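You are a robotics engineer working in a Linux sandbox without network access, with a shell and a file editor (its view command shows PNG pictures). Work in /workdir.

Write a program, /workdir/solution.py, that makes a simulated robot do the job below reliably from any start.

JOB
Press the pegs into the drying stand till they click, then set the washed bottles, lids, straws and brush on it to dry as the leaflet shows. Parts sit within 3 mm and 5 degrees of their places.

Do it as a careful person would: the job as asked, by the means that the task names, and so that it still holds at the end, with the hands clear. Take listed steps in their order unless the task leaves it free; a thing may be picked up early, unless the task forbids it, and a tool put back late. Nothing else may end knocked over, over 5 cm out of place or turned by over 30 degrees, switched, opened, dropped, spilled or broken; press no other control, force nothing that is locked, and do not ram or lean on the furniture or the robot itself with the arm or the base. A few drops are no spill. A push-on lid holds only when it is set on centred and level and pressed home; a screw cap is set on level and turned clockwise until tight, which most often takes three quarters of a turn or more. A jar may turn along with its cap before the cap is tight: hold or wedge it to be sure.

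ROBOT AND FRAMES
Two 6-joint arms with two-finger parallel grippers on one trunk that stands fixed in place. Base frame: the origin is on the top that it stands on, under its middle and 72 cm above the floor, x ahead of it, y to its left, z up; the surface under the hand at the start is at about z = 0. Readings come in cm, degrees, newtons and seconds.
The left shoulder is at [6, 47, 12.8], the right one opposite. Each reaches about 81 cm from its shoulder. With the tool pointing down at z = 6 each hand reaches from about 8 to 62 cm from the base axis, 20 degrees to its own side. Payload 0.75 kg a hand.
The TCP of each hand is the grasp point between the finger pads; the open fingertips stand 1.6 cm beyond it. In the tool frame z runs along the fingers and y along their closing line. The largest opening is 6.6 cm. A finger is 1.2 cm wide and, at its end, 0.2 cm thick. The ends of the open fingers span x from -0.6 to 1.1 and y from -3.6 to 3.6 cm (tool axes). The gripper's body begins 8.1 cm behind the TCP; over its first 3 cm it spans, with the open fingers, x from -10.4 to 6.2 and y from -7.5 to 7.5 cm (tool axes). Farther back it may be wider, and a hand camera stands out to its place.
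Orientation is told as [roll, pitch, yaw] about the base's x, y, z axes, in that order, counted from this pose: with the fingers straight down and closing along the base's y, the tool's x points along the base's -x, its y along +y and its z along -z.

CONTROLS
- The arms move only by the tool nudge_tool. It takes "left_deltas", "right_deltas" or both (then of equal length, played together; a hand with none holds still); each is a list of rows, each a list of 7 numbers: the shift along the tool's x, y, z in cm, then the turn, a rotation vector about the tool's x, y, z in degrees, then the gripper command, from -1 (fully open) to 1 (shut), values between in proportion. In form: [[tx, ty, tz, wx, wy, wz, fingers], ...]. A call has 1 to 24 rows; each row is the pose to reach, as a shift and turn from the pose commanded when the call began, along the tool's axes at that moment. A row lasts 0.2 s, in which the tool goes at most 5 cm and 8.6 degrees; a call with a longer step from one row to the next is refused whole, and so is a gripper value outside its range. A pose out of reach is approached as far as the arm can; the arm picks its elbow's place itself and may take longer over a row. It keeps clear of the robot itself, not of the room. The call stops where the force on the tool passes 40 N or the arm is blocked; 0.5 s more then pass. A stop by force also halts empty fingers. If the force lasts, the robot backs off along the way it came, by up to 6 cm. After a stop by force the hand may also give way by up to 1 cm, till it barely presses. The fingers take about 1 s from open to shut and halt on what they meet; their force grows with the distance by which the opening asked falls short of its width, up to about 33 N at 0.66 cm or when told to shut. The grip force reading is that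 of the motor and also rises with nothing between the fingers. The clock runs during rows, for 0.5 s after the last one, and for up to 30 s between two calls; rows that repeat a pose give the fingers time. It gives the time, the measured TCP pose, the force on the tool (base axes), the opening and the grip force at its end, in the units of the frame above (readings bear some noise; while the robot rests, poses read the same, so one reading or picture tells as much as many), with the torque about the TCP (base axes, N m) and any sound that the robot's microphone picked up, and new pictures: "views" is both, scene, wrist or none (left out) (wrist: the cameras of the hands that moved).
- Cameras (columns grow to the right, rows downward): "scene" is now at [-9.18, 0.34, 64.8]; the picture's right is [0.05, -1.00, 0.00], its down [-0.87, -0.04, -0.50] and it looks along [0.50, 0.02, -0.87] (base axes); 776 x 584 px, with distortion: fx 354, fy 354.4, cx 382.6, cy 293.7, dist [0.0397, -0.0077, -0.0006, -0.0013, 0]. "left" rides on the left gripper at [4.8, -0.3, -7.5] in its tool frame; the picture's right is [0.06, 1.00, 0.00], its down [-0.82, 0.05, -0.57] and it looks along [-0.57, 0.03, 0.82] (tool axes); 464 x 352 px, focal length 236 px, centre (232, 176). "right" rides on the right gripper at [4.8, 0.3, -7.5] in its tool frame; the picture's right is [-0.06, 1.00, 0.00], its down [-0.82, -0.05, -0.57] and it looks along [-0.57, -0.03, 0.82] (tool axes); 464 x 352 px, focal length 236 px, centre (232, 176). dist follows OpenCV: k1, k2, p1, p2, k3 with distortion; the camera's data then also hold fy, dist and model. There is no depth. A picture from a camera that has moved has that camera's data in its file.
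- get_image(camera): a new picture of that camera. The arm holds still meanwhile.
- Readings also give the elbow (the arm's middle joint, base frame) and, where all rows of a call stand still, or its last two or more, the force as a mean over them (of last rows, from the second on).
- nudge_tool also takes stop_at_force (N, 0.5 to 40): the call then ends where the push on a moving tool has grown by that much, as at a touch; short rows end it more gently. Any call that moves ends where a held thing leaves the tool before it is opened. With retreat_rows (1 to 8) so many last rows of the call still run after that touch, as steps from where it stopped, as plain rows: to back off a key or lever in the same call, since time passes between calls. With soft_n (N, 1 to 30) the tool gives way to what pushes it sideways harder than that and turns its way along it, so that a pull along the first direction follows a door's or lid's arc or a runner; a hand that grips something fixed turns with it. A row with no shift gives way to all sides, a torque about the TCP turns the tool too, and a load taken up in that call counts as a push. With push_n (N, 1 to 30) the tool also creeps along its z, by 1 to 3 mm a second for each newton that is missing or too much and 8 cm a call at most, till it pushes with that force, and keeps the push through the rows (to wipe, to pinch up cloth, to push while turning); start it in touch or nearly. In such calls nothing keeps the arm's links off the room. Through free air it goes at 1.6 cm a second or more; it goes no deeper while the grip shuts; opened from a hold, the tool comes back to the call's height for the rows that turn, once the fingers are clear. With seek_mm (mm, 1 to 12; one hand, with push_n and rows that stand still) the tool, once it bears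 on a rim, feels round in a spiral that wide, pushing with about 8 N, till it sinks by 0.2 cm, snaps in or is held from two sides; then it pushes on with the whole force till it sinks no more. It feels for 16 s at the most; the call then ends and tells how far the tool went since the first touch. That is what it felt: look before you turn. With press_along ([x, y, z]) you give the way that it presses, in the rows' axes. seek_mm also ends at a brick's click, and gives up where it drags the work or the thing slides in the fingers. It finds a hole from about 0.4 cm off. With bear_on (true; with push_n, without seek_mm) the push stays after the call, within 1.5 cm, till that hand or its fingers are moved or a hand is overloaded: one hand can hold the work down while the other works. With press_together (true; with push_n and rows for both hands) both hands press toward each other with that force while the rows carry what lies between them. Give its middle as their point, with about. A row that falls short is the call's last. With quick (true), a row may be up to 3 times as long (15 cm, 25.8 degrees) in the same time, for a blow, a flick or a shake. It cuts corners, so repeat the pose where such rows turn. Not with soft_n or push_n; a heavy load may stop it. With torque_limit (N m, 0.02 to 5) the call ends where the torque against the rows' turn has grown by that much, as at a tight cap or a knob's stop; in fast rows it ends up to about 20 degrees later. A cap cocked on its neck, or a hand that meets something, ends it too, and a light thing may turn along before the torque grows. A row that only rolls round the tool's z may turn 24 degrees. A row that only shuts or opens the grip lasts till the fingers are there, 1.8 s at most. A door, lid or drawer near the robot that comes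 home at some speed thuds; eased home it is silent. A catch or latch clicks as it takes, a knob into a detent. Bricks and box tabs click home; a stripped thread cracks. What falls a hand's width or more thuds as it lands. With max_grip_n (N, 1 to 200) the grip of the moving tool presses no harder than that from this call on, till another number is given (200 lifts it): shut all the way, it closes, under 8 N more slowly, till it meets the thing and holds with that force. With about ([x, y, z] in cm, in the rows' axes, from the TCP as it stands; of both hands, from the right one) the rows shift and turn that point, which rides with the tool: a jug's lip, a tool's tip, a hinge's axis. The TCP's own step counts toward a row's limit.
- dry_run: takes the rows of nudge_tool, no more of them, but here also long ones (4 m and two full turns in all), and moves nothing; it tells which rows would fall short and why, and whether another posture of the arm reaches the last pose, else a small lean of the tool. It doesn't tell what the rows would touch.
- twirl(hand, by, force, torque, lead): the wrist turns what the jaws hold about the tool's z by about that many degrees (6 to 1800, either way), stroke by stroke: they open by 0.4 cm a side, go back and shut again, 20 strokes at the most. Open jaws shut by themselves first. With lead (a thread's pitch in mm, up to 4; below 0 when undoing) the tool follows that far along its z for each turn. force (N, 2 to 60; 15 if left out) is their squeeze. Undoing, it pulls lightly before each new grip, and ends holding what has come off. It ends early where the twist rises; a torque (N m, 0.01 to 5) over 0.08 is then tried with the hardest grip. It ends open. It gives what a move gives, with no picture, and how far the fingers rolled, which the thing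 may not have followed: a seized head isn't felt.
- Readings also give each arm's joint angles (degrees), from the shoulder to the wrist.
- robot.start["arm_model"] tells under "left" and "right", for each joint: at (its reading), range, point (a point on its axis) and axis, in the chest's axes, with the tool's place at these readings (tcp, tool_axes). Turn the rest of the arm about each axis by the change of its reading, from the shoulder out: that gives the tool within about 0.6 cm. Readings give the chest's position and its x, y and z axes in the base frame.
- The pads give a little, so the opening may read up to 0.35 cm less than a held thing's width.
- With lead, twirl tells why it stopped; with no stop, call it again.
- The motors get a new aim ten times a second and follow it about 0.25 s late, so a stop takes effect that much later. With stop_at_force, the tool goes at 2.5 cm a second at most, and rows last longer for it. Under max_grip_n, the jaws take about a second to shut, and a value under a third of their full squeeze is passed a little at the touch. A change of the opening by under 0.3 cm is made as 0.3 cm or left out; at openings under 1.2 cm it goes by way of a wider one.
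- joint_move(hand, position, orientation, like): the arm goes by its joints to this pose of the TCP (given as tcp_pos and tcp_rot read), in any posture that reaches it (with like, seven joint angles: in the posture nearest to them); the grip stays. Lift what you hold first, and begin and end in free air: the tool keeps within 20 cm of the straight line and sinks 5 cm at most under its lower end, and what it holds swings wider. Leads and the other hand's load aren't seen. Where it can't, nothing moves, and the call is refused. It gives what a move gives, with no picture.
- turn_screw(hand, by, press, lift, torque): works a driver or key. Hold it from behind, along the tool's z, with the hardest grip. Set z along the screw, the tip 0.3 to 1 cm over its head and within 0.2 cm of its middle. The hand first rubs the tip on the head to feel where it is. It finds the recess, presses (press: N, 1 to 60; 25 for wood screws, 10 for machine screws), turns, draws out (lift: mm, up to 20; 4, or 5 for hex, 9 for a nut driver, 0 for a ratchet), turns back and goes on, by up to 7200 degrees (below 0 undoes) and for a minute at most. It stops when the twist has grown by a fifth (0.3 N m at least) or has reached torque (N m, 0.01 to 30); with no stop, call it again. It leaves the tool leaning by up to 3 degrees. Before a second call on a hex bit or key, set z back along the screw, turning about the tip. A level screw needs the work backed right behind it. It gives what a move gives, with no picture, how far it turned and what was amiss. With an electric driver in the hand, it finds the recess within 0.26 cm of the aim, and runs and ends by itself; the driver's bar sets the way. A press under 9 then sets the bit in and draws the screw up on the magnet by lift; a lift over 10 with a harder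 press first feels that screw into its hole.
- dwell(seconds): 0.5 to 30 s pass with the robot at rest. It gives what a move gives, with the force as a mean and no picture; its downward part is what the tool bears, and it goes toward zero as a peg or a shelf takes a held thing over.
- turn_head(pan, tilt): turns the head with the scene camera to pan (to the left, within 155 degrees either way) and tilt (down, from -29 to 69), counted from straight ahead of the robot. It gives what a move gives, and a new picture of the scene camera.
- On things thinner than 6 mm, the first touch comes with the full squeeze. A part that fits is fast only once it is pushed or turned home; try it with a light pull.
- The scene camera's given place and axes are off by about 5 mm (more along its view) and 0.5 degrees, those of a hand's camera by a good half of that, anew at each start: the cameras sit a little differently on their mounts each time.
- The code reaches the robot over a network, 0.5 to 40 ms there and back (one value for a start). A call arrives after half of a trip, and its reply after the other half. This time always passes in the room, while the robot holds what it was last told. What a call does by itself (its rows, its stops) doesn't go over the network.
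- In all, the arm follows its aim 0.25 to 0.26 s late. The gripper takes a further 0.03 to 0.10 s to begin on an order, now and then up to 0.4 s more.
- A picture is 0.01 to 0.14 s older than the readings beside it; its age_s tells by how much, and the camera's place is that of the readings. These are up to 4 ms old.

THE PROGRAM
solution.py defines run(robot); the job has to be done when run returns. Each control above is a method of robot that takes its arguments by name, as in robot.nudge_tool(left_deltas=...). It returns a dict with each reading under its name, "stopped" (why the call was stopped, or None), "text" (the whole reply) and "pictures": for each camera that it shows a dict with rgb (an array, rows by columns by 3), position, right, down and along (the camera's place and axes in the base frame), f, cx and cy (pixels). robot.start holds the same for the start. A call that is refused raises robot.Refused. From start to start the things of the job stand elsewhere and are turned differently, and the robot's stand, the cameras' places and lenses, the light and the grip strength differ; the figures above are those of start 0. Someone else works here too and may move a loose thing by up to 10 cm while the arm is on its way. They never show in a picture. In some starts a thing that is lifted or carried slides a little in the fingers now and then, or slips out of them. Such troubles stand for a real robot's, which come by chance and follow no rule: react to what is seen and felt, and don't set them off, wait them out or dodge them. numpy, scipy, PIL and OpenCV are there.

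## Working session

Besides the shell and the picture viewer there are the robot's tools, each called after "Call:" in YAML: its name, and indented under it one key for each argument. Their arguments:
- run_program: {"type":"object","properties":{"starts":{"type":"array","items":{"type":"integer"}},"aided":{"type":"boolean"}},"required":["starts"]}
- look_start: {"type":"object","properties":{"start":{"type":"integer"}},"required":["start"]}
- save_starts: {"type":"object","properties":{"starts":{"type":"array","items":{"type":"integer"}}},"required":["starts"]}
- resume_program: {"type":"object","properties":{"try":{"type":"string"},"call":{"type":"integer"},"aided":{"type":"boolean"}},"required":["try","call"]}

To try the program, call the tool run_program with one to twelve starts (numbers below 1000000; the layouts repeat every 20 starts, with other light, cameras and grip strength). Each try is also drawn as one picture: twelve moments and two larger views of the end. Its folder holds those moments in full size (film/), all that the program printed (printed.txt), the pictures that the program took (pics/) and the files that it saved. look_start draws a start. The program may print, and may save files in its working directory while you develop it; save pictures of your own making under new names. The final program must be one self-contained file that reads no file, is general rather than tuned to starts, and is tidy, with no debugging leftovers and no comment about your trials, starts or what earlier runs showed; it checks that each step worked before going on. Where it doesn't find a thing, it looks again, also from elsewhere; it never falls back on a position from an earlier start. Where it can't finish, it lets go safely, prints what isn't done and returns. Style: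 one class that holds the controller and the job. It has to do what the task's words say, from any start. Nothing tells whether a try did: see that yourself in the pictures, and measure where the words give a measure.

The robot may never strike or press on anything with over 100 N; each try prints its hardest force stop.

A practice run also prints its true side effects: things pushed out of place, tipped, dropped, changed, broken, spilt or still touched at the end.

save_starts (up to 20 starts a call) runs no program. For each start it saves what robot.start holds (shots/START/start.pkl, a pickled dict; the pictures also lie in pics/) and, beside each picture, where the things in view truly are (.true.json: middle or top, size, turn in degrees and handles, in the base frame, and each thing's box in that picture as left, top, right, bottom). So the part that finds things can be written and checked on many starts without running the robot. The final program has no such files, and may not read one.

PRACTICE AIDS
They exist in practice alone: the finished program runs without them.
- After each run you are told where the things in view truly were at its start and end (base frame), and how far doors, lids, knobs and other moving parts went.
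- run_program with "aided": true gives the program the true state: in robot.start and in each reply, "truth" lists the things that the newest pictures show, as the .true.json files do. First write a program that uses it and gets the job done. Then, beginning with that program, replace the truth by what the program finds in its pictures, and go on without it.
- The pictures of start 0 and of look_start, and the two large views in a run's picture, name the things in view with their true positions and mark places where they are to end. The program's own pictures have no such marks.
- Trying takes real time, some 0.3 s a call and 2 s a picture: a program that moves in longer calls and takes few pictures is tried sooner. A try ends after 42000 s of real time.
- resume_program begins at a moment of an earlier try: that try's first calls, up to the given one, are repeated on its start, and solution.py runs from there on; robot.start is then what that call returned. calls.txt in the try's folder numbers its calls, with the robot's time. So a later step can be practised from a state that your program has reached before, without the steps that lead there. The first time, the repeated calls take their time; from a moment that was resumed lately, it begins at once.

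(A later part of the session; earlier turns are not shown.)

```bash
cd /workdir; cat p3_job.py
```

```text
SPINS = pose(turn(2, np.arange(0, 360, 15)))
BACK_OFF = 6.  # from a grip, along the fingers
HOVER = 2.5  # over the point where a part begins to enter its place
ATTEMPTS = 9


class DryingStandJob:
    """The estimate of the scene, the control of the arms and the job itself.

    A step that does not work raises RuntimeError; the job then gets the hands free, looks again and goes on.
    """

    def __init__(self, robot):
        self.robot, self.random = robot, np.random.default_rng(0)
        self.nodes, self.covariance = [], np.zeros((0, 0))
        self.cameras = {'scene': self.add_node(None, self.given_pose(robot.start), [.7] * 3 + [.7] * 3)}
        self.arms = {}
        for hand, side in SIDE.items():
            base = self.add_node(None, pose(t=SHOULDERS[hand]), [.35] * 3 + [.35] * 3)
            arm = self.arms[hand] = self.add_node(base, None, [1.2, 1.5, 1.5, 3.5, 3.5, 3.5])
            vars(arm).update(hand=hand, offset=np.zeros(6), angles=None, grip=-1., load=None, close=False, way=np.ones(6))
            mount = pose(turn(2, 3.43 * side) @ turn(1, -35.1) @ turn(2, 90), [4.75, .29 * side, -7.53])
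            self.cameras[hand] = self.add_node(arm, mount, [.18, .18, .35, .3, .3, .3])
        self.stand = self.add_body(STAND)
        self.places = self.leaflet()
        self.parts = [self.add_body(place.kind) for place in self.places]
        self.bare, self.clicked = np.zeros(len(TABLE_GRID), bool), False
        self.tried, self.poor_views, self.refuted = [], [], []  # grips, views and sightings that are not to be repeated
        self.read(robot.start)

    @staticmethod
    def leaflet():
        """The places on the stand in the leaflet's order: where each part's origin rests and where it enters."""
        def place(kind, at, rest, entry, support=None):
            return Record(kind=kind, pose=pose(t=[*at, rest]), entry=entry - rest, support=support, part=None, goes=0,
                          slack=.09 if kind is STRAW else .13, snaps=kind in (TALL_PEG, MUSHROOM_PEG),
                          guides=kind in (BRUSH, STRAW))
        seat = SOCKET_TOP - 1.2
        tall = [place(TALL_PEG, at, seat, SOCKET_TOP) for at in BACK_ROW]
        short = [place(MUSHROOM_PEG, at, seat, SOCKET_TOP) for at in FRONT_ROW]
        bottles = [place(kind, at, seat + 1.56, seat + TALL_PEG.top, peg) for kind, at, peg in zip(BOTTLES, BACK_ROW, tall)]
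        top = seat + MUSHROOM_PEG.top
        lids = [place(kind, at, top - 1.8, top, peg) for kind, at, peg in zip(LIDS, FRONT_ROW, short)]
        straws = [place(STRAW, at, TUBE_FLOOR, SMALL_TUBE_TOP) for at in SMALL_TUBES]
        return tall + short + bottles[::-1] + lids[::-1] + [place(BRUSH, BIG_TUBE, TUBE_FLOOR, BIG_TUBE_TOP)] + straws

    # ------------------------------------------------------------ the estimate

    def add_node(self, parent, T, spread):
        """Six unknowns: the error of a pose relative to its parent or, without a pose, of an arm's joints."""
        first = len(self.covariance)
        node = Record(parent=parent, pose=T, number=len(self.nodes), slot=slice(first, first + 6))
        self.nodes.append(node)
        self.covariance = np.pad(self.covariance, (0, 6))
        self.covariance[node.slot, node.slot] = np.diag(np.radians(spread) if T is None else self.sigmas(spread)) ** 2
        return node

    def add_body(self, kind):
        body = self.add_node(None, pose(), np.ones(6))
        vars(body).update(kind=kind, found=False, ever_found=False, glimpsed=False, fast=False, misses=0)
        return body

    @staticmethod
    def sigmas(spread):
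        return np.r_[spread[:3], np.radians(spread[3:])]

    @staticmethod
    def given_pose(reply):
        picture = reply['pictures']['scene']
        u, _, v = np.linalg.svd(np.array([picture['right'], picture['down'], picture['along']], float).T)
        return pose(u @ v, picture['position'])

    def where(self, node):
        if node is None:
            return pose()
        if node.pose is None:
            return self.where(node.parent) @ forward(node.hand, node.angles + node.offset).tool
        return self.where(node.parent) @ node.pose

    def twists(self, node):
        """How a node moves with each unknown."""
        if node is None:
            return np.zeros((6, len(self.covariance)))
        twists = self.twists(node.parent)
        if node.pose is None:
            chain = forward(node.hand, node.angles + node.offset)
            twists[:, node.slot] += adjoint(self.where(node.parent)) @ joint_twists(chain)
        else:
            twists[:, node.slot] += adjoint(self.where(node))
        return twists

    def correct(self, change):
        for node in self.nodes:
            step = change[node.slot]
            if node.pose is None:
                node.offset = node.offset + np.degrees(step)
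            else:
                node.pose = node.pose @ pose(cv2.Rodrigues(step[3:])[0], step[:3])

    def held(self, body):
        return any(body.parent is arm for arm in self.arms.values())

    def placed(self, body):
        return any(body is place.part for place in self.places)

    def loosen(self, node, spread):
        """Adds doubt about a pose: along the hand's axes if it is held, else along the table's, about its middle."""
        T = self.where(node)
        if self.held(node):
            axes = self.where(node.parent)
        else:
            axes = pose(t=T[:3, 3] if node is self.stand else self.middle(node))
        root = adjoint(invert(T) @ axes) * self.sigmas(spread)
        self.covariance[node.slot, node.slot] += root @ root.T

    def assume(self, body, parent, T, spread):
        """Forgets what was known of a body and takes it to be at T, relative to its new parent."""
        body.parent, body.pose, body.found, body.ever_found = parent, T, True, True
        self.covariance[body.slot], self.covariance[:, body.slot] = 0, 0
        self.loosen(body, spread)

    def read(self, reply):
        """Takes over the readings; the farther a joint has gone, the less its error is known."""
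        self.reading = reply
        self.clicked |= 'snap' in reply['text'] or 'click' in reply['text']
        for hand, arm in self.arms.items():
            roll, pitch, yaw = reply[hand + '_tcp_rot']
            tool = pose(turn(2, yaw) @ turn(1, pitch) @ turn(0, roll) @ TOOL_DOWN, reply[hand + '_tcp_pos'] - SHOULDERS[hand])
            angles, joints = inverse(hand, tool), np.delete(reply[hand + '_joint angles'], 2)
            angles = angles if (abs(angles - joints) < 3).all() else joints
            if arm.angles is not None:
                drift = np.radians([.05, .05, .05, .12, .12, .12]) ** 2 * length(angles - arm.angles) / 60
                self.covariance[arm.slot, arm.slot] += np.diag(drift)
            arm.angles, arm.opening = angles, reply[hand + '_grip_width']

    def aim_view(self, view):
        T = self.where(view.node)
        view.R, view.t = T[:3, :3], T[:3, 3]

    def known(self):
        return [body for body in [self.stand] + self.parts if body.found]

    def stage_known(self, view):
        return [item for body in self.known() for item in stage(view, body.kind, self.where(body), body.number)]

    def balls(self, hand, q, opening):
        arm = self.arms[hand]
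        return carry(arm.parent.pose, arm_balls(forward(hand, q + arm.offset), opening))

    def hidden_by_arms(self, eye, points):
        middles = np.vstack([self.balls(hand, arm.angles, arm.opening) for hand, arm in self.arms.items()])
        return behind_balls(eye, points, middles, np.tile(BALL_RADII + .1, 2))

    def expected_edges(self, view, nodes):
        """The edges that these bodies (for an arm: its fingers) should show, and how their pixels move."""
        self.aim_view(view)
        staged, numbers = self.stage_known(view), [node.number for node in nodes]
        groups = [solid_edges(view, staged, numbers)]
        if self.stand.number in numbers:
            rim = rim_edges(view, self.where(self.stand), self.stand.number)
            groups.append(select(rim, cast(view, project(view, rim.points)[0], staged)[1] == NONE))
        edges = join(groups)
        if len(edges.points):
            inner = project(view, edges.points)[0] - 1.5 * edges.normals
            black = (sample(view.black, inner[None])[0] > .5) & (edges.colour != DARK)
            edges = select(edges, ~black & ~self.hidden_by_arms(view.t, edges.points))
        arm = view.node.parent
        if arm is not None and arm.number in numbers:
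            edges = join([edges, finger_edges(view, self.where(arm), arm.opening, arm.number)])
        edges.motion = np.zeros((len(edges.points), 2, len(self.covariance)))
        for number in np.unique(edges.owner):
            chosen = edges.owner == number
            relative = self.twists(self.nodes[number]) - self.twists(view.node)
            edges.motion[chosen] = pixel_motion(view, edges.points[chosen]) @ relative
        return edges

    def coarse_search(self, views, nodes, root):
        """Tries many corrections that the doubt allows; gives the best, in units of that doubt."""
        groups = [(view, self.expected_edges(view, nodes)) for view in views]
        groups = [(view, select(edges, slice(None, None, len(edges.points) // 130 + 1)))
                  for view, edges in groups if len(edges.points)]
        if not groups:
            return np.zeros(len(root))
        motion = np.vstack([edges.motion for _, edges in groups]) @ root
        _, strengths, ways = np.linalg.svd(motion.reshape(-1, len(root)), full_matrices=False)
        if strengths[0] < 1.5 * np.sqrt(len(motion)) or len(motion) < 8:
            return np.zeros(len(root))
        # a shift along the edges hardly changes the fit, so it can be tried in wide steps to the last
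        across = np.einsum('ni,nij->nj', np.vstack([edges.normals for _, edges in groups]), motion @ ways[:7].T)
        _, strengths, mix = np.linalg.svd(across, full_matrices=False)
        spread, ways, best = strengths / np.sqrt(len(motion)), mix @ ways[:7], np.zeros((1, 7))
        for pixels, count in ((1e3, int(min(12 * spread[0] * spread[1], 5000)) + 300), (3, 600), (1.5, 400), (.7, 400), (.4, 300)):
            noise = self.random.normal(size=(count, len(ways))) * np.minimum(1.1, pixels / (spread + 1e-9))
            tries = np.vstack([best, best[self.random.integers(len(best), size=count)] + noise])
            score = sum(contrast(view, project(view, edges.points)[0] + np.tensordot(tries, edges.motion @ (root @ ways.T), (1, 2)),
                                 edges, 2.2).sum(1) for view, edges in groups)
            best = tries[np.argsort(.004 * (tries ** 2).sum(1) - score / len(motion))[:8]]
        return best[0] @ ways

    def fit(self, views, nodes, focus):
        """Corrects the estimate by the edges of these nodes. Gives the change and, for each node, the number of
        its edge points in view and the share of them that were found."""
        root, size = np.linalg.cholesky(self.covariance + 1e-12 * np.eye(len(self.covariance))), len(self.covariance)
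        taken = self.coarse_search(views, focus or nodes, root)
        self.correct(root @ taken)
        for reach in (8, 5, 3.5, 2.5):
            rows, offsets, weights, owners, slack, widening = [], [], [], [], [], []
            for view in views:
                edges = self.expected_edges(view, nodes)
                row = np.einsum('ni,nij->nj', edges.normals, edges.motion) @ root
                scale = view.f[0] / project(view, edges.points)[1]
                noise = np.hypot(.45, .025 * scale)
                limit = np.clip(3 * length(row), 2.5, reach) + .03 * scale
                offset, found = find_edges(view, edges, limit)
                crowd = np.bincount(edges.owner, minlength=1)[edges.owner] / 25
                rows.append(row)
                offsets.append(np.where(found, offset, 99))
                weights.append(found / np.maximum(noise, limit / 5) ** 2 / crowd.clip(1))
                owners.append(edges.owner)
                slack.append(np.maximum(1.5 * noise, limit / 4))
                # every outline may look a little wider or narrower than it is, in each picture anew
                widening.append((edges.owner[:, None] == np.unique(edges.owner)) * .6 * noise[:, None])
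            offset, weight, owner, slack = (np.concatenate(values) for values in (offsets, weights, owners, slack))
            columns = np.cumsum([0] + [block.shape[1] for block in widening])
            A = np.c_[np.vstack(rows), np.vstack([np.pad(block, ((0, 0), (first, columns[-1] - first - block.shape[1])))
                                                  for block, first in zip(widening, columns)])]
            step, before = np.zeros(A.shape[1]), np.pad(taken, (0, columns[-1]))
            for _ in range(4):
                weighted = A * (weight / (1 + ((offset - A @ step) / slack) ** 2))[:, None]
                information = np.eye(len(step)) + weighted.T @ A
                step = np.linalg.solve(information, weighted.T @ offset - before)
            self.correct(root @ step[:size])
            taken = taken + step[:size]
        self.covariance = root @ np.linalg.inv(information)[:size, :size] @ root.T
        good = abs(offset - A @ step) < 1.3 * slack
        return {node.number: ((owner == node.number).sum(), good[owner == node.number].sum() / max((owner == node.number).sum(), 1))
                for node in nodes}

    def observe(self, views, focus=(), alone=False):
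        """Fits all that is known (or the focus alone) to the views, leaving out what they contradict. Gives two
        lists of numbers: the bodies that the views confirm and those that they contradict."""
        bodies, wrong = list(focus) if alone else self.known(), []
        covariance = self.covariance.copy()
        saved = [(node, name, getattr(node, name)) for node in self.nodes for name in ('pose', 'offset') if hasattr(node, name)]
        while bodies:
            tally = self.fit(views, bodies, [body for body in focus if body.number not in wrong])
            needed = {body.number: .5 if any(body is other for other in focus) else .35 for body in bodies}
            failed = [number for number, (count, share) in tally.items() if count >= 12 and share < needed[number]]
            if not failed:
                return [number for number, (count, _) in tally.items() if count >= 12], wrong
            wrong += failed
            bodies = [body for body in bodies if body.number not in wrong]
            self.covariance = covariance.copy()
            for node, name, value in saved:
                setattr(node, name, value)
        return [], wrong

    # ------------------------------------------------------------ looking for things

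    def look(self, *names):
        """New pictures of these cameras, with the readings that belong to them."""
        rows = {hand + '_deltas': [[0] * 6 + [arm.grip]] for hand, arm in self.arms.items() if hand in names}
        shown = 'scene' if not rows else 'both' if 'scene' in names else 'wrist'
        reply = self.robot.nudge_tool(**rows or {'left_deltas': [[0] * 6 + [self.arms['left'].grip]]}, views=shown)
        self.read(reply)
        return [develop(reply['pictures'][name], self.cameras[name]) for name in names]

    def confirm(self, views, *bodies):
        """Measures bodies anew, allowing for a small and then a larger shift; raises if one is not there."""
        for wide in (False, True):
            for body in bodies:
                if self.held(body):
                    self.loosen(body, [.8, .04, .8, 1, 9, 1] if wide else [.1, .01, .1, .2, 1.2, .2])
                elif body is self.stand:
                    self.loosen(body, [1, 1, 0, 0, 0, 4] if wide else [.15, .15, 0, 0, 0, .5])
                else:
                    self.loosen(body, [.8, .8, .4, 5, 5, 6] if wide else [.2, .2, .03, .3, .3, 1])
            seen, _ = self.observe(views, bodies)
            bodies = [body for body in bodies if body.number not in seen or self.doubled(body)]
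            if not bodies:
                return
        for body in bodies:
            body.found = self.held(body)
            self.refuted.append(self.middle(body))
        raise RuntimeError(f'the {bodies[0].kind.name} is not seen where it should be')

    def middle(self, body):
        return carry(self.where(body), body.kind.anchor[None])[0]

    def doubled(self, body):
        return any(other is not body and other.found and other.kind is body.kind
                   and length(self.middle(other) - self.middle(body)) < .7 for other in self.parts)

    def unexplained(self, view, colour):
        """Pixels of a colour that lie over the table and belong to nothing known."""
        if colour == WHITE:
            ground = cv2.morphologyEx(view.value, cv2.MORPH_OPEN, np.ones((13, 13), np.uint8))
            mask = (view.value > 1.2 * ground) & (view.like[WHITE] > .5) & (view.value > 1.15 * np.median(view.value))
        else:
            mask = view.like[colour] > .6
        uv = np.c_[columns, rows][(rows + columns) % 2 == 0].astype(float)
        spots = on_level(view, uv, 1.5 if colour == WHITE else 5)
        keep = ((spots[:, :2] > TABLE_LOW) & (spots[:, :2] < TABLE_HIGH)).all(1) & (spots[:, :2] < LEAFLET_CORNER + (0 if colour == WHITE else 2)).any(1)
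        if colour == WHITE and self.stand.found:
            beside = abs(carry(invert(self.where(self.stand)), spots)[:, :2]) - STAND_HALF
            keep &= abs(beside.max(1)) > 1
        uv, staged = uv[keep], self.stage_known(view)
        for shift in ((0, 0), (2, 0), (-2, 0), (0, 2), (0, -2)):
            uv = uv[cast(view, uv + shift, staged)[1] != colour]
        return uv

    def agreement(self, views, kind, guess):
        """How well a guess from the first view fits the others, when it may slide a little along its ray."""
        ray = carry(guess.pose, kind.anchor[None])[0] - views[0].t
        slides = np.linspace(-1, 1.8, 11)[:, None] * ray / ray[2]
        total, count = np.full(len(slides), guess.score * guess.size), guess.size
        for view in views[1:]:
            edges = kind_edges(view, kind, guess.pose, 6)
            uv, depth = project(view, edges.points)
            edges = select(edges, (cast(view, uv, view.staged)[0] > depth - 1) & ~self.hidden_by_arms(view.t, edges.points))
            if len(edges.points):
                total += contrast(view, project(view, edges.points + slides[:, None])[0], edges, 2.5).sum(1)
                count += len(edges.points)
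        doubt = sum(length(views[0].t + ray - middle) < 2 for middle in self.refuted) if kind is STRAW else 0
        return Record(score=total.max() / count + .04 * guess.usual - .3 * (1 - .5 ** doubt),
                      pose=pose(t=slides[total.argmax()] * (count > guess.size)) @ guess.pose)

    def detect(self, views, kinds=(*BOTTLES, TALL_PEG, MUSHROOM_PEG, *LIDS, BRUSH, STRAW)):
        """Looks all over the first view for missing things, the large ones first; the other views tell how they lie."""
        view = views[0]
        for kind in kinds:
            missing = [body for body in [self.stand] + self.parts
                       if body.kind is kind and not body.found and not self.recall(views, body)]
            guesses, failures = {}, 0
            while missing and failures < 6:
                for each in views:
                    self.aim_view(each)
                    each.staged = self.stage_known(each)
                pixels = self.unexplained(view, kind.colour)
                cells = (pixels // 70) @ [1, 100]
                patches = [patch for patch in zip(*np.unique(cells, return_counts=True)) if patch[1] > 5]
                for patch in set(patches) - set(guesses):
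                    matches = sorted(match(view, kind, pixels[cells == patch[0]]), key=lambda guess: -guess.score)
                    guesses[patch] = [self.agreement(views, kind, guess) for guess in matches[:20] if guess.score > .4]
                best = max((guess for patch in patches for guess in guesses[patch]), key=lambda guess: guess.score, default=None)
                if best is None or best.score < .45:
                    break
                best.score = 0
                # a part that has been moved may lie any way up, which does not show well from afar
                missing[0].glimpsed = missing[0].ever_found and view.node.parent is None
                if self.adopt(views, missing[0], best.pose):
                    missing.pop(0)
                else:
                    failures += 1

    def recall(self, views, body):
        """Tells whether a lost part is still in or at a place on the stand where it was last known to be."""
        if body is self.stand or not (body.ever_found and self.stand.found):
            return False
        last, seats = self.where(body), [self.goal_pose(place) for place in self.places if place.kind is body.kind]
        return any(self.adopt(views, body, T) for seat in seats if length(self.middle(body)[:2] - seat[:2, 3]) < 2.5
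                   for T in (seat, last))

    def adopt(self, views, body, T):
        """Takes a guessed pose for a body if its outline fits there."""
        kind, before, upright = body.kind, (body.parent, body.pose, body.ever_found), abs(T[2, 2]) > .99
        if kind is BRUSH and not upright:
            head = np.array([(x, y, z) for x in (-.6, .6) for y in (-.6, .6) for z in np.linspace(14, 17.5, 12)])
            T = max(T, T @ pose(turn(1, 180), Z * kind.top), key=lambda end: roughness(views[0], carry(end, head)))
        on_stand = kind is not STAND and (abs(invert(self.where(self.stand)) @ T)[:2, 3] < STAND_HALF).all()
        parent = self.stand if on_stand and self.stand.found else None
        self.assume(body, parent, invert(self.where(parent)) @ T, [.7, .7, .02, .05, .05, 3] if kind is STAND
                    else [.5, .5, .4, 1, 1, 1] if upright else [.6, .6, .6, 4, 4, 5])
        if body.number in self.observe(views, [body], alone=kind is not STAND)[0] and not self.doubled(body):
            return True
        body.found, (body.parent, body.pose, body.ever_found) = False, before
        return False

    def survey(self):
        """Checks the things against new pictures; those that are missing are sought with the arms out of the way."""
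        views = self.look('scene', *self.arms)
        self.loosen(self.stand, [.1, .1, 0, 0, 0, .3])
        for body in [self.nodes[number] for number in sorted(self.observe(views)[1])]:
            if not self.placed(body) and (self.stand.found or body.parent is not self.stand):
                with suppress(RuntimeError):
                    self.confirm(views, body)
        if len(self.known()) <= len(self.parts):
            for hand in self.arms:
                self.park(hand, TALLEST)
            views = self.look('scene', *self.arms)
            self.detect(views[:1], [STAND])
            self.observe(views)
            self.detect(views)
        self.aim_view(views[0])
        visible = in_frame(views[0], TABLE_GRID) & ~self.hidden_by_arms(views[0].t, TABLE_GRID)
        self.bare[visible] = sample(views[0].wood, project(views[0], TABLE_GRID[visible])[0][None])[0] > .5
```

```bash
cd /workdir; cat p1_base.py; cat devrun.py dev_solution.py rep2.sh score.py
```

```text
"""Assembles the drying stand and loads it as its leaflet shows.

One Kalman filter holds the errors of the arms and cameras and the pose of every part; it is fed by fitting the
parts' outlines to the pictures. Grips and paths are planned on that estimate, and every step is checked against new
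pictures and readings. Lengths are in cm and angles in degrees; poses are 4 x 4 matrices.
"""
from contextlib import suppress
from types import SimpleNamespace as Record

import cv2
import numpy as np

X, Y, Z = np.eye(3)


# ---------------------------------------------------------------- poses

def turn(axis, degrees):
    """Rotations about the coordinate axis 0, 1 or 2."""
    c, s = np.cos(np.radians(degrees)), np.sin(np.radians(degrees))
    i, j = (axis + 1) % 3, (axis + 2) % 3
    R = np.zeros(np.shape(c) + (3, 3))
    R[..., axis, axis], R[..., i, i], R[..., j, j], R[..., j, i], R[..., i, j] = 1, c, c, s, -s
    return R


def pose(R=np.eye(3), t=np.zeros(3)):
    T = np.zeros(np.broadcast(np.asarray(R)[..., 0, 0], np.asarray(t)[..., 0]).shape + (4, 4))
    T[..., :3, :3], T[..., :3, 3], T[..., 3, 3] = R, t, 1
    return T


def invert(T):
    R = T[..., :3, :3].swapaxes(-1, -2)
    return pose(R, -(R @ T[..., :3, 3:])[..., 0])


def carry(T, points):
    """Points (n, 3) moved by one or many poses."""
    return points @ T[..., :3, :3].swapaxes(-1, -2) + T[..., None, :3, 3]


def adjoint(T):
    """Takes a small shift and turn (radians) along the axes of T to the frame that T is given in."""
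    R = T[:3, :3]
    return np.block([[R, np.cross(T[:3, 3], R.T).T], [np.zeros((3, 3)), R]])


def rotation_vector(R):
    return np.degrees(cv2.Rodrigues(np.ascontiguousarray(R))[0].ravel())


def pointing(azimuth, tilt):
    """The rotation whose z leans from upright by tilt toward azimuth and whose y stays level."""
    return turn(2, azimuth) @ turn(1, tilt)


def length(v):
    return np.linalg.norm(v, axis=-1)


def angle_between(a, b):
    return np.degrees(np.arctan2(length(np.cross(a, b)), (a * b).sum(-1)))


# ---------------------------------------------------------------- arms

SIDE = {'left': -1, 'right': 1}
TOOL_DOWN = np.diag([-1., 1., -1.])
UPPER_ARM, FOREARM, HAND = np.array([5.955, 0., 30.]), 30., 19.98
JOINT_LOW = np.array([-100., -60., 22., -172., 12., -172.])  # the wrist is always bent the same way
JOINT_HIGH = np.array([120., 67., 170., 172., 123., 172.])
JOINT_WEIGHTS = np.array([1, 1.5, 1.5, .3, .5, .2])  # how much each joint's turn lengthens a way
STIFFNESS = np.array([330., 230., 230., 46., 150., 25.])  # N m per radian
FULL_OPENING = 6.6
FINGERTIP = np.array([.7, 0., 1.6])  # where the shut fingers press when they lean

# The arm as balls (x, y, z, radius) in the tool frame; a finger's y counts from its pad.
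FINGER_BALLS = np.array([(.25 + side * spread, y, z, r) for side in (-1, 1) for spread, y, z, r in (
    (.3, .15, 1.3, .3), (.4, .3, .65, .35), (.5, .4, 0, .45), (.65, .5, -.8, .55), (.8, .65, -1.8, .7),
    (1.1, .85, -3.1, .9), (1.4, 1.1, -4.6, 1.2))] + [(.25, 1.2, -6.2, 1.7)])
HAND_BALLS = np.array([(.2, y, -8.1, 1.9) for y in np.linspace(-6.2, 6.2, 7)] + [
    (5.2, 0, -7.9, 1.3), (-4.7, 0, -11.7, 1.8), (-8.2, 0, -11.4, 2.9),
    (-.7, 0, -11, 3.3), (0, 0, -15, 3.3), (0, 0, -19.5, 3.6)])
LINK_STEPS = np.linspace(.14, 1, 7)[:, None]
BALL_RADII = np.r_[FINGER_BALLS[:, 3], FINGER_BALLS[:, 3], HAND_BALLS[:, 3], np.full(2 * len(LINK_STEPS), 3.6)]
IS_FINGER = np.arange(len(BALL_RADII)) < 2 * len(FINGER_BALLS)


def forward(hand, q):
    """Tool pose, elbow, wrist and joint axes in the shoulder's frame for joint angles (..., 6)."""
    side = SIDE[hand]
    upper = turn(2, side * q[..., 0]) @ turn(1, q[..., 1])
    fore = upper @ turn(1, q[..., 2]) @ turn(2, side * q[..., 3])
    R = fore @ turn(1, q[..., 4]) @ turn(2, side * q[..., 5])
    elbow = upper @ UPPER_ARM
    wrist = elbow + FOREARM * fore[..., 2]
    axes = [side * Z, upper[..., 1], upper[..., 1], side * fore[..., 2], fore[..., 1], side * R[..., 2]]
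    return Record(tool=pose(R, wrist + HAND * R[..., 2]), elbow=elbow, wrist=wrist, axes=axes)


def joint_twists(chain):
    """The motion of the tool, as a twist about the shoulder, per radian of each joint."""
    points = [np.zeros(3), np.zeros(3), chain.elbow, chain.wrist, chain.wrist, chain.wrist]
    return np.c_[np.cross(points, chain.axes), chain.axes].T


def inverse(hand, T):
    """Joint angles for tool poses in the shoulder's frame; NaN where a pose is out of reach."""
    side, upper = SIDE[hand], length(UPPER_ARM)
    wrist = T[..., :3, 3] - HAND * T[..., :3, 2]
    waist = np.degrees(np.arctan2(wrist[..., 1], wrist[..., 0]))
    cosine = (length(wrist) ** 2 - upper ** 2 - FOREARM ** 2) / (2 * upper * FOREARM)
    bend = np.arccos(np.where(abs(cosine) < 1, cosine, np.nan))
    lean = np.arctan2(length(wrist[..., :2]), wrist[..., 2])
    lean = lean - np.arctan2(FOREARM * np.sin(bend), upper + FOREARM * np.cos(bend))
    crook = np.arctan2(UPPER_ARM[0], UPPER_ARM[2])
    M = pointing(waist, np.degrees(lean + bend)).swapaxes(-1, -2) @ T[..., :3, :3]
    return np.degrees(np.stack([
        side * np.radians(waist), lean - crook, bend + crook, side * np.arctan2(M[..., 1, 2], M[..., 0, 2]),
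        np.arccos(M[..., 2, 2].clip(-1, 1)), side * np.arctan2(M[..., 2, 1], -M[..., 2, 0])], -1))


def arm_balls(chain, opening):
    """Middles of the balls that stand for the arm, in the shoulder's frame."""
    finger = FINGER_BALLS[:, :3] + Y * opening / 2
    hand = carry(chain.tool, np.vstack([finger, finger * [1, -1, 1], HAND_BALLS[:, :3]]))
    elbow, wrist = chain.elbow[..., None, :], chain.wrist[..., None, :]
    return np.concatenate([hand, wrist + (elbow - wrist) * LINK_STEPS, elbow * (1 - LINK_STEPS)], -2)


def dead_zone(hand, q):
    """Middle and half width of the band in which each joint may rest off its aim, from weight and friction."""
    chain = forward(hand, q)
    outward = turn(2, SIDE[hand] * q[..., 0])[..., 0]
    grip = chain.wrist + 8 * chain.tool[..., :3, 2]
    load = .098 * ((.7 * chain.elbow + .3 * chain.wrist + .8 * grip) * outward).sum(-1)[..., None]
    shoulder = np.eye(6)[1]
    return [0, .17, .43, 0, .12, 0] + .19 * load * shoulder, [.17, .42, .43, .14, .23, .17] + .11 * abs(load) * shoulder


def subdivide(hand, path, step, twist):
    """A joint path with points put in, so that the tool goes at most step cm and twist degrees between two."""
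    points = []
    for a, b in zip(path, path[1:]):
        tools = forward(hand, np.linspace(a, b, 9)).tool
        hops = invert(tools[:-1]) @ tools[1:]
        angles = np.degrees(np.arccos(((np.trace(hops, axis1=1, axis2=2) - 2) / 2).clip(-1, 1)))
        count = max(8 * length(hops[:, :3, 3]).max() / step, max(8 * angles.max(), abs(b - a).max()) / twist)
        points.append(np.linspace(a, b, int(count) + 2)[1:])
    return np.vstack(points)


# ---------------------------------------------------------------- parts

NONE, GREEN, TEAL, ORANGE, RED, BLUE, WHITE, DARK, PALE, GREY, BRISTLES, SHADED = range(12)
COLOUR_NAMES = {TEAL: 'teal', ORANGE: 'orange', RED: 'red'}
STAND_HALF, STAND_RIM, STAND_FLOOR, SOCKET_TOP = np.array([15.5, 8.5]), 1.95, .65, 2.2
BACK_ROW, FRONT_ROW = ([(x, y) for x in (-10.8, -2.4, 6.)] for y in (4.3, -4.3))
SMALL_TUBES, BIG_TUBE = [(12.4, y) for y in (.8, -2.6, -6.)], (12.4, 5.4)
SMALL_TUBE_TOP, BIG_TUBE_TOP, TUBE_FLOOR = 3.78, 4.8, .8


def solid(profile, colours, at=(0., 0.)):
    """A solid of revolution from its profile (height, radius) and the colour of each strip between two points."""
    h, r = np.array(profile, float).T
    dh, dr = np.diff(h), np.diff(r)
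    dh = np.where(abs(dh) < 1e-3, 1e-3, dh)
    slant = np.hypot(dh, dr)
    return Record(h=h, r=r, dh=dh, dr=dr, slant=slant, colour=np.broadcast_to(colours, dh.shape),
                  at=np.array([*at, 0.]))


def tube(at, radius, top, bore, chamfer, colour):
    profile = [(STAND_FLOOR, 0), (STAND_FLOOR, radius), (top, radius), (top, bore + chamfer), (top - chamfer, bore),
               (STAND_FLOOR + .05, bore), (STAND_FLOOR + .05, 0)]
    return solid(profile, [colour] * 4 + [DARK] * 2, at)


def part(name, colour, profile, hull, rests, lies, grips, leans, holds, squeeze, spare=1.8, extras=()):
    """A kind of part, with its origin at the end that goes onto the stand.

    hull: cylinders (from, to, radius) that enclose it; rests: tilts at which it may be found; lies: tilts at which
    to lay it down; grips: heights at which to take it, the best first; leans: angles between fingers and axis, the
    best first; holds: heights at which to take it from across, out of a tight spot; squeeze: grip force; spare: how
    much wider than the part the fingers open.
    """
    shape = solid(profile, colour)
    return Record(name=name, colour=colour, solids=[shape, *extras], hull=np.array(hull, float), rests=rests,
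                  lies=lies, grips=grips, leans=leans, holds=holds, squeeze=squeeze, spare=spare, top=shape.h.max(),
                  anchor=Z * shape.h.max() / 2)


STAND = Record(
    name='stand', colour=GREEN, rests=[0], anchor=np.array([*BIG_TUBE, 3.]),
    solids=[tube(at, 1., SOCKET_TOP, .51, .18, GREY) for at in BACK_ROW + FRONT_ROW]
    + [tube(at, .87, SMALL_TUBE_TOP, .42, .2, GREEN) for at in SMALL_TUBES]
    + [tube(BIG_TUBE, 1.17, BIG_TUBE_TOP, .64, .21, GREEN)])
TALL_PEG = part(
    'tall peg', GREEN,
    [(1.2, 0), (1.2, 2), (1.56, 2), (1.56, 1.36), (2, 1.36), (3.2, .48), (11.9, .48), (12, .38), (12, 0)],
    hull=[(0, 1.2, .5), (1.2, 1.6, 2), (1.6, 2.8, 1.4), (2.8, 12, .5)], rests=[0, 98, 40], lies=[98],
    grips=[5, 6.5, 8, 10], leans=[35, 45, 25, 55, 65, -35, -50], holds=[5, 8, 11], squeeze=33)
MUSHROOM_PEG = part(
    'mushroom peg', GREEN,
    [(1.2, 0), (1.2, .98), (1.55, .98), (1.55, .49), (5.22, .49), (5.22, 1.53), (6.15, 1.53), (6.15, 0)],
    hull=[(0, 5.2, .5), (1.2, 1.6, 1), (5.2, 6.2, 1.55)], rests=[0, 82, 180], lies=[82],
    grips=[5.7], leans=[25, 35, 45, 55, 65, 125, 145, -30, -45], holds=[5.7, 3.4], squeeze=33)
BOTTLES = [part(
    f'{COLOUR_NAMES[colour]} bottle', colour,
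    [(0, 0), (0, 1.77), (1.92, 1.77), (3.45, 2.54), (13.8, 2.54), (13.95, 2.39), (13.95, 0)],
    hull=[(0, 2.5, 1.9), (2.5, 14, 2.56)], rests=[180, 90, 0], lies=[90],
    grips=[9.5, 11.5, 7.5, 5.5], leans=[55, 65, 45, 35, -125, -115, -135, -45, 135], holds=[7.5, 5, 10, 12.5, 1],
    squeeze=20)
    for colour in (TEAL, ORANGE, RED)]
LIDS = [part(
    f'{COLOUR_NAMES[colour]} lid', colour,
    [(0, 0), (0, 2.2), (2.04, 2.2), (2.16, 2.08), (2.16, .6), (3.14, .6), (3.24, .5), (3.24, 0)],
    hull=[(0, 2.16, 2.22), (2.16, 3.24, .6)], rests=[0, 146, 90, 180], lies=[0, 90],
    grips=[1.4, 1.], leans=[30, 40, 20, 50, 60, 10, -20, -35, -125, -145, 135], holds=[1.], squeeze=15)
    for colour in (TEAL, ORANGE, RED)]
BRUSH = part(
    'brush', BLUE, [(0, 0), (0, .33), (.25, .58), (12.6, .58), (12.85, .33), (12.85, 0)],
    hull=[(0, 13, .6), (13, 18.6, 1.5)], rests=[86, 94], lies=[86],
    grips=[8.5, 9.5, 7.5], leans=[55, 65, 50, -45, -55, 35], holds=[10, 7, 4], squeeze=25,
    extras=[solid([(13.2, 0), (13.2, 1.4), (18.4, 1.4), (18.4, 0)], BRISTLES)])
STRAW = part(
    'straw', WHITE, [(0, 0), (0, .4), (13.9, .4), (13.9, 0)], hull=[(0, 13.9, .42)], rests=[90], lies=[90],
    grips=[8.5, 10, 7], leans=[55, 65, 50, -45, -55, 35], holds=[7, 4.5, 9.5, 2, 12], squeeze=12, spare=.9)
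DEPTHS = (.3, .7, 1., 1.3)  # of a part's axis beyond the TCP
ACROSS = (90, -90, 75, -75, 105, -105, 60, -60, 120, -120)
END_FOR_END = pose(turn(1, 180), Z * STRAW.top)  # a straw may go in either way


def resting_height(kind, tilt):
    """How high a part's origin is when the part rests on a level top at this tilt."""
    c, s = np.cos(np.radians(tilt)), np.sin(np.radians(tilt))
    return -(kind.hull[:, :2] * c - kind.hull[:, 2:] * s).min()


def grip_set(kind, heights, leans, spare):
    """Ways to take a part: the tool's poses in the part's frame with their costs, and the openings that they need."""
    ways = [(pose(turn(1, -lean) @ TOOL_DOWN, Z * height) @ pose(t=[-.3, 0, -depth]), height,
             .4 * i + .35 * k + 1.2 * depth ** 2)
            for i, height in enumerate(heights) for k, lean in enumerate(leans) for depth in DEPTHS]
    poses, heights, cost = map(np.array, zip(*ways))
    width = 2 * np.interp(heights[0], kind.solids[0].h, kind.solids[0].r)
    return Record(poses=poses, heights=heights, cost=cost, width=width, opening=min(width + spare, FULL_OPENING))
import sys,traceback,os
from dbg import *
class Proxy:
    def __init__(s,robot): s.r=robot;s.start=robot.start;s.Refused=robot.Refused;s.n=0;s.truth=robot.start.get('truth');s.last=robot.start
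    def __getattr__(s,name):
        f=getattr(s.r,name)
        def call(**k):
            r=f(**k);s.n+=1;s.last=r
            if r.get('truth'): s.truth=r['truth']
            odd=[l for l in r['text'].split('\n') if not l.startswith(('left_','right_','chest','head','clock','left joints','right joints','stops so far','picture','taken')) and l.strip()]
            if odd: print(f'   [{s.n}] TEXT',odd)
            return r
        return call
class Dev(DryingStandJob):
    loud=1;upto=99
    def say(s,*a): print(f'[{s.robot.n} {s.reading["clock"]:.0f}s]',*a)
    def keep(s,views,tag):
        ims=[overlay(s,v) for v in views]
        H=max(i.shape[0] for i in ims)
        cv2.imwrite(f'o{s.robot.n:04d}_{tag}.jpg',np.hstack([np.pad(i,((0,H-i.shape[0]),(0,0),(0,0))) for i in ims])[...,::-1],[1,90])
    def look(s,*names):
        v=super().look(*names)
        if s.loud>1 or True:
            state=pickle.dumps({k:x for k,x in vars(s).items() if k not in('robot','reading')})
            pics={n:dict(p,rgb=cv2.imencode('.png',p['rgb'],[16,1])[1]) for n,p in s.reading['pictures'].items() if n in names}
            pickle.dump((state,pics,names,{k:x for k,x in s.reading.items() if k!='pictures'}),open(f's{s.robot.n:04d}.pkl','wb'))
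        return v
    def fit(s,views,nodes,focus):
        t=super().fit(views,nodes,focus);s.tally=t;return t
    def observe(s,views,focus=(),alone=False):
        r=super().observe(views,focus,alone)
        if s.loud>1 or r[1]: s.say('  obs',[(b.kind.name,)+tuple(round(float(x),2) for x in s.tally.get(b.number,(0,0))) for b in focus],'wrong',[(s.nodes[n].kind.name,n) for n in r[1]])
        return r
    def glide(s,hand,tool,step=1.2,free=True):
        try: super().glide(hand,tool,step,free)
        finally:
            a=s.arms[hand]
            if s.loud>1:
                if a.load and getattr(s,'goal',None): o,t=s.offset_from(a.load,s.goal);s.say('  glide',(s.where(a)-tool)[:3,3],'off',o,'%.1f'%t,s.force(hand))
                else: s.say('  glide',(s.where(a)-tool)[:3,3],s.force(hand))
    def follow(s,hand,path,step,free=True):
        a=s.arms[hand];q0=a.angles.copy()
        try: super().follow(hand,path,step,free)
        except RuntimeError: s.say('FOLLOW',hand,'from',q0.round(),'goal',path[-1].round(1),'at',a.angles.round(1),s.force(hand),'n',len(path));raise
        if free: pickle.dump((hand,q0,path[-1],a.aim,a.angles,a.way,a.load and a.load.kind.name,a.bias),open('follow.pkl','ab'))
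    def plan(s,part,place):
        t=time.time();p=super().plan(part,place);g=invert(s.where(part))@p.pick
        s.say('PLAN',part.kind.name,p.hand,'cost %.1f h %.1f lean %.0f'%(p.cost,p.height,angle_between(g[:3,2],-Z)*np.sign(-g[2,0])),'at',s.middle(part),'q',s.joints(p.hand,p.pick).round(),s.joints(p.hand,p.put).round(),'' if p.goal.kind else p.goal.pose[:3,3],'%.1fs'%(time.time()-t));return p
    def inspect(s,hand,part,goal):
        s.goal=goal;o,t=super().inspect(hand,part,goal)
        s.say('  held' if s.arms[hand].load else 'FREE '+part.kind.name,o,'%.1f'%t,*(['p %.1f s %.1f'%(np.degrees(np.arctan2(part.pose[0,2],-part.pose[2,2])),np.degrees(part.pose[1,2])),part.pose[:3,3],'w',s.arms[hand].opening] if s.arms[hand].load else ['stand',s.where(s.stand)[:2,3]]),s.true(part));return o,t
    def put(s,hand,goal):
        s.goal=goal
        try: super().put(hand,goal)
        finally: s.goal=None
    def true(s,part):
        T=[t for t in getattr(s.robot,'truth',None) or [] if same(part,t['name'])]
        if not T: return ''
        t=min(T,key=lambda t:length(middle(s,part)-t['centre']));st=[x for x in s.robot.truth if 'stand base' in x['name']]
        rel=(np.array(t['centre'])-st[0]['centre']+2.4*Z)@turn(2,st[0]['yaw']) if st else ''
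        return f"TRUE {rel} tilt {t['tilt']}"
    def press(s,hand,point,force):
        l=carry(invert(s.where(s.arms[hand])),point[None]);super().press(hand,point,force);s.say('  press',force,carry(s.where(s.arms[hand]),l)[0]-point,s.force(hand))
    def check(s,places):
        try: super().check(places)
        finally:
            for p in places:
                q=p.part or min((b for b in s.parts if b.kind is p.kind),key=lambda b:length(s.offset_from(b,p)[0]))
                o,t=s.offset_from(q,p);s.say('CHECK',p.kind.name,p.part is not None,o,'%.1f'%t,s.true(q))
    def attempt(s,step,*a):
        def wrapped(*a):
            try: step(*a)
            except Exception as e:
                s.say('TRACE',' > '.join(f.name for f in traceback.extract_tb(e.__traceback__) if f.filename.endswith('job.py')));raise
        return super().attempt(wrapped,*a)
    def set_aim(s,hand,aim):
        a=s.arms[hand];q=a.angles.copy();super().set_aim(hand,aim)
        if abs(a.angles-q).max()>1.5: s.say('SETAIM moved',hand,q,a.angles)
    def calibrate(s):
        super().calibrate()
        for h,a in s.arms.items(): s.say(h,a.offset,np.degrees(np.sqrt(np.diag(s.covariance)[a.slot])))
        s.say('missing',[b.kind.name for b in s.parts if not b.found])
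def go(robot,loud=1,cls=Dev,f=None,resume=None):
    real=sys.stdout;sys.stdout=open("log.txt","w",1);t=time.time()
    if resume:
        j,v=restore(*resume,cls=cls);j.robot=Proxy(robot);j.robot.n=resume[1];j.read(robot.start);j.resumed_views=v
        for a,b in zip(j.places,j.leaflet()): vars(a).update({k:x for k,x in vars(b).items() if k not in('part','support')})
    else: j=cls(Proxy(robot))
    j.loud=loud
    try: (f or cls.run)(j)
    except Exception: traceback.print_exc(limit=-4,file=sys.stdout)
    j.say("END real %.0fs"%(time.time()-t));sys.stdout=real;print("".join(open("log.txt").readlines()[-2:]));return j
def restore(run,n,cls=Dev):
    f=glob.glob(f'/workdir/runs/{run}/s{n:04d}.pkl')[0];state,pics,names,reading=pickle.load(open(f,'rb'))
    j=cls.__new__(cls);vars(j).update(pickle.loads(state));j.reading=reading;j.robot=Record(n=n);j.loud=2
    K={k.name:k for k in [STAND,TALL_PEG,MUSHROOM_PEG,*BOTTLES,*LIDS,BRUSH,STRAW]}
    for a in j.arms.values(): vars(a).setdefault('close',False)
    vars(j).setdefault('tried',[]);vars(j).setdefault('poor_views',[]);vars(j).setdefault('refuted',[])
    for a,b in zip(j.places,j.leaflet()): vars(a).update({k:x for k,x in vars(b).items() if k not in('part','support')})
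    for b in [j.stand]+j.parts: vars(b).setdefault('glimpsed',False);vars(b).setdefault('misses',0)
    for b in [j.stand]+j.parts+j.places: b.kind=K[b.kind.name]
    return j,[develop(dict(pics[n],rgb=cv2.imdecode(pics[n]['rgb'],1)),j.cameras[n]) for n in names]
import sys; sys.path.insert(0,'/workdir')
import devrun
def run(robot): devrun.go(robot,2)
#!/bin/sh
for d in runs/$1*; do echo "== $d"; grep -E "DROP|ADOPT|RESEAT|TRACE|Setback|Again|FOLLOW|Not done|Error|TEXT|END|missing \['" $d/log.txt | grep -v "snap\|^\[3[0-9] .*ADOPT\|thud" | cut -c1-${W:-170} | awk '{k=$0; sub(/^ *\[[0-9 s]*\]/,"",k); if (c[k]++<2 || k~/slipped/) print}' | grep -v "FOLLOW.*XXXX"; python3 score.py $d; done
import sys,re,numpy as np
P={'tall':[(x,4.3,7) for x in(-10.8,-2.4,6)],'mush':[(x,-4.3,4.1) for x in(-10.8,-2.4,6)],'teal bottle':[(-10.8,4.3,9.6)],'orange bottle':[(-2.4,4.3,9.6)],'red bottle':[(6,4.3,9.6)],
'teal lid':[(-10.8,-4.3,7.1)],'orange lid':[(-2.4,-4.3,7.1)],'red lid':[(6,-4.3,7.1)],'brush':[(12.4,5.4,10.1)],'straw':[(12.4,y,7.8) for y in(.8,-2.6,-6)]}
L=[l for l in open(sys.argv[1]+'/log.txt') if 'CHECK' in l]
pegs=[l for l in L if ' peg ' in l][-6:];rest=[l for l in L if ' peg ' not in l][-10:];out=[]
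for l in pegs+rest:
    m=re.search(r'CHECK (.*) (True|False) \[(.*?)\] (\S+) TRUE \[(.*?)\] tilt (\d+)',l)
    if not m: out.append('?');continue
    k=[k for k in P if m[1].startswith(k)][0];t=np.array(m[5].split(),float);e=np.array(m[3].split(),float)
    out.append('%s%s:%.0f/%.0f,%d°'%(''.join(w[0] for w in m[1].split()),'' if m[2]=='True' else '!',10*min(np.linalg.norm(t-p) for p in P[k]),10*np.linalg.norm(e),min(int(m[6]),180-int(m[6]))))
print('true/est mm,tilt',' '.join(out))
```

```bash
cd /workdir; sed -n '/^\[12[0-9] /,/^\[17[0-9] /p' runs/026_start313/log.txt | grep -v "  obs" | cut -c1-200 | head -70
```

```text
[120 283s]   held [ 0.11 -0.16  3.74] 0.5 p -34.8 s 0.1 [ 3.09 -0.    4.31] w 0.86 TRUE [ 6.13  4.32 10.8 ] tilt 1
[121 285s]   glide [-0.01 -0.09 -0.07] off [ 0.02 -0.1   2.33] 0.4 [-0.1  0.2  2.3]
[122 286s]   held [ 0.05 -0.12  2.33] 0.3 p -34.7 s 0.1 [ 3.09 -0.    4.29] w 0.86 TRUE [6.21 4.2  9.4 ] tilt 0
[123 288s]   glide [-0.   -0.12 -0.05] off [ 0.03 -0.11  1.6 ] 0.3 [-0.1  0.4  2.6]
[124 290s]   glide [ 0.   -0.03  0.41] off [ 0.02 -0.    0.81] 0.3 [-2.9 -4.5  6.2]
[125 291s]   held [-0.    0.03  0.82] 0.8 p -34.0 s -0.0 [3.06 0.01 4.31] w 0.86 TRUE [6.11 4.22 7.9 ] tilt 1
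[126 293s]   press 10 [-0.   -0.   -0.21] [1.2 0.1 8.1]
[127 294s]   press 16 [-0.03 -0.09 -0.2 ] [ 1.8  2.1 17.2]
[128 295s]   press 21 [ 0.06 -0.09 -0.07] [ 1.4  1.6 19.3]
[129 297s]   press 26 [ 0.04 -0.09 -0.13] [ 3.4  3.4 22.9]
[130 298s]   press 30 [ 0.03 -0.02 -0.15] [ 4.2  5.5 29.2]
[131 299s]   press 32 [ 0.02 -0.01 -0.18] [ 3.2  5.6 31.2]
[132 300s]   press 33 [ 0.01  0.01 -0.03] [ 1.   4.2 30.4]
[133 302s]   press 33 [ 0.    0.02 -0.05] [ 0.6  3.4 30.6]
   [134] TEXT ['heard: snap']
[135 304s]   held [-0.04  0.06  0.04] 4.4 p -29.1 s 0.6 [ 2.62 -0.05  4.32] w 0.86 TRUE [6.35 4.37 7.1 ] tilt 4
[136 307s]   glide [ 0.02 -0.    0.46] off [ 0.01  0.02 -0.  ] 0.4 [-5.6 -7.8  6.3]
[137 308s]   held [0.01 0.01 0.02] 0.7 p -30.0 s 0.2 [ 2.65 -0.    4.28] w 0.86 TRUE [5.96 4.44 7.1 ] tilt 1
[140 313s]   glide [ 0.07 -0.07 -0.01] [ 0.5  0.7 -4.3]
[141 314s] FREE tall peg [-0.01  0.02  0.04] 1.0 stand [25.89 -0.18] TRUE [5.86 4.46 7.1 ] tilt 1
[147 326s] FREE tall peg [0.03 0.02 0.02] 0.8 stand [25.9  -0.21] TRUE [5.86 4.46 7.1 ] tilt 1
[148 329s]   glide [-0.01 -0.04  0.06] [-0.8 -0.2  2.9]
[149 331s]   glide [-0.   -0.09  0.1 ] [ 0.8 -0.4  2.5]
[150 333s]   glide [-0.02  0.12  0.5 ] [ 0.  -0.9  7.9]
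[151 334s]   press 10 [ 0.03  0.12 -0.03] [-0.9 -2.6 11.4]
[152 336s]   press 16 [-0.08  0.02 -0.  ] [ 2.1  3.2 18. ]
[153 337s]   press 21 [-0.05 -0.1  -0.02] [ 0.3  0.6 20.4]
[154 338s]   press 26 [ 0.   -0.   -0.01] [-1.  -1.1 24.9]
[155 340s]   press 30 [-0.   -0.01 -0.01] [ 2.1  3.4 36.1]
[156 341s]   press 32 [-0.02 -0.05  0.  ] [ 0.3 -0.1 29.5]
[157 342s]   press 33 [-0.01  0.   -0.  ] [ 0.9  2.  33.9]
[158 343s]   press 33 [0. 0. 0.] [-1.8 -2.7 29.9]
[160 347s]   glide [-0.03  0.03 -0.04] [ 1.1  3.1 -2.4]
[162 349s] FREE tall peg [ 0.05  0.01 -0.06] 1.0 stand [25.91 -0.21] TRUE [5.86 4.46 7.  ] tilt 1
[168 361s] FREE tall peg [ 0.04  0.   -0.04] 1.1 stand [25.92 -0.19] TRUE [5.86 4.46 7.  ] tilt 1
[169 363s]   glide [-0.05 -0.    0.05] [ 0.6 -0.1  3.1]
[170 365s]   glide [-0.07 -0.02 -0.18] [0.6 1.4 2.8]
```

```bash
cd /workdir; for d in runs/02[3-6]_start*; do awk -v d=$d '/  press/{f=$4; last=$0} /TEXT.*snap/{print d, "snap-after", f}' $d/log.txt; done | awk '{print $3}' | sort -n | uniq -c; grep -h "TEXT" runs/026_start313/log.txt | head -20 | cut -c1-300
```

```text
      3 10
     45 16
     69 21
     12 26
      4 30
      2 32
      4 33
   [58] TEXT ['heard: snap']
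   [92] TEXT ['heard: snap']
   [134] TEXT ['heard: snap']
   [402] TEXT ['heard: snap']
   [436] TEXT ['heard: snap']
   [473] TEXT ['heard: snap']
   [520] TEXT ['stopped in row 4 (right hand): the force on the tool passed its limit at 40 N (the readings are from after the stop); the commanded pose is now the measured one']
   [631] TEXT ['stopped in row 4 (right hand): the force on the tool passed its limit at 41 N (the readings are from after the stop); the commanded pose is now the measured one']
   [745] TEXT ['stopped in row 4 (right hand): the force on the tool passed its limit at 40 N (the readings are from after the stop); the commanded pose is now the measured one']
   [1343] TEXT ['heard: thud']
   [1437] TEXT ['stopped in row 6 (right hand): the force on the tool passed its limit at 50 N (the readings are from after the stop); the commanded pose is now the measured one']
```

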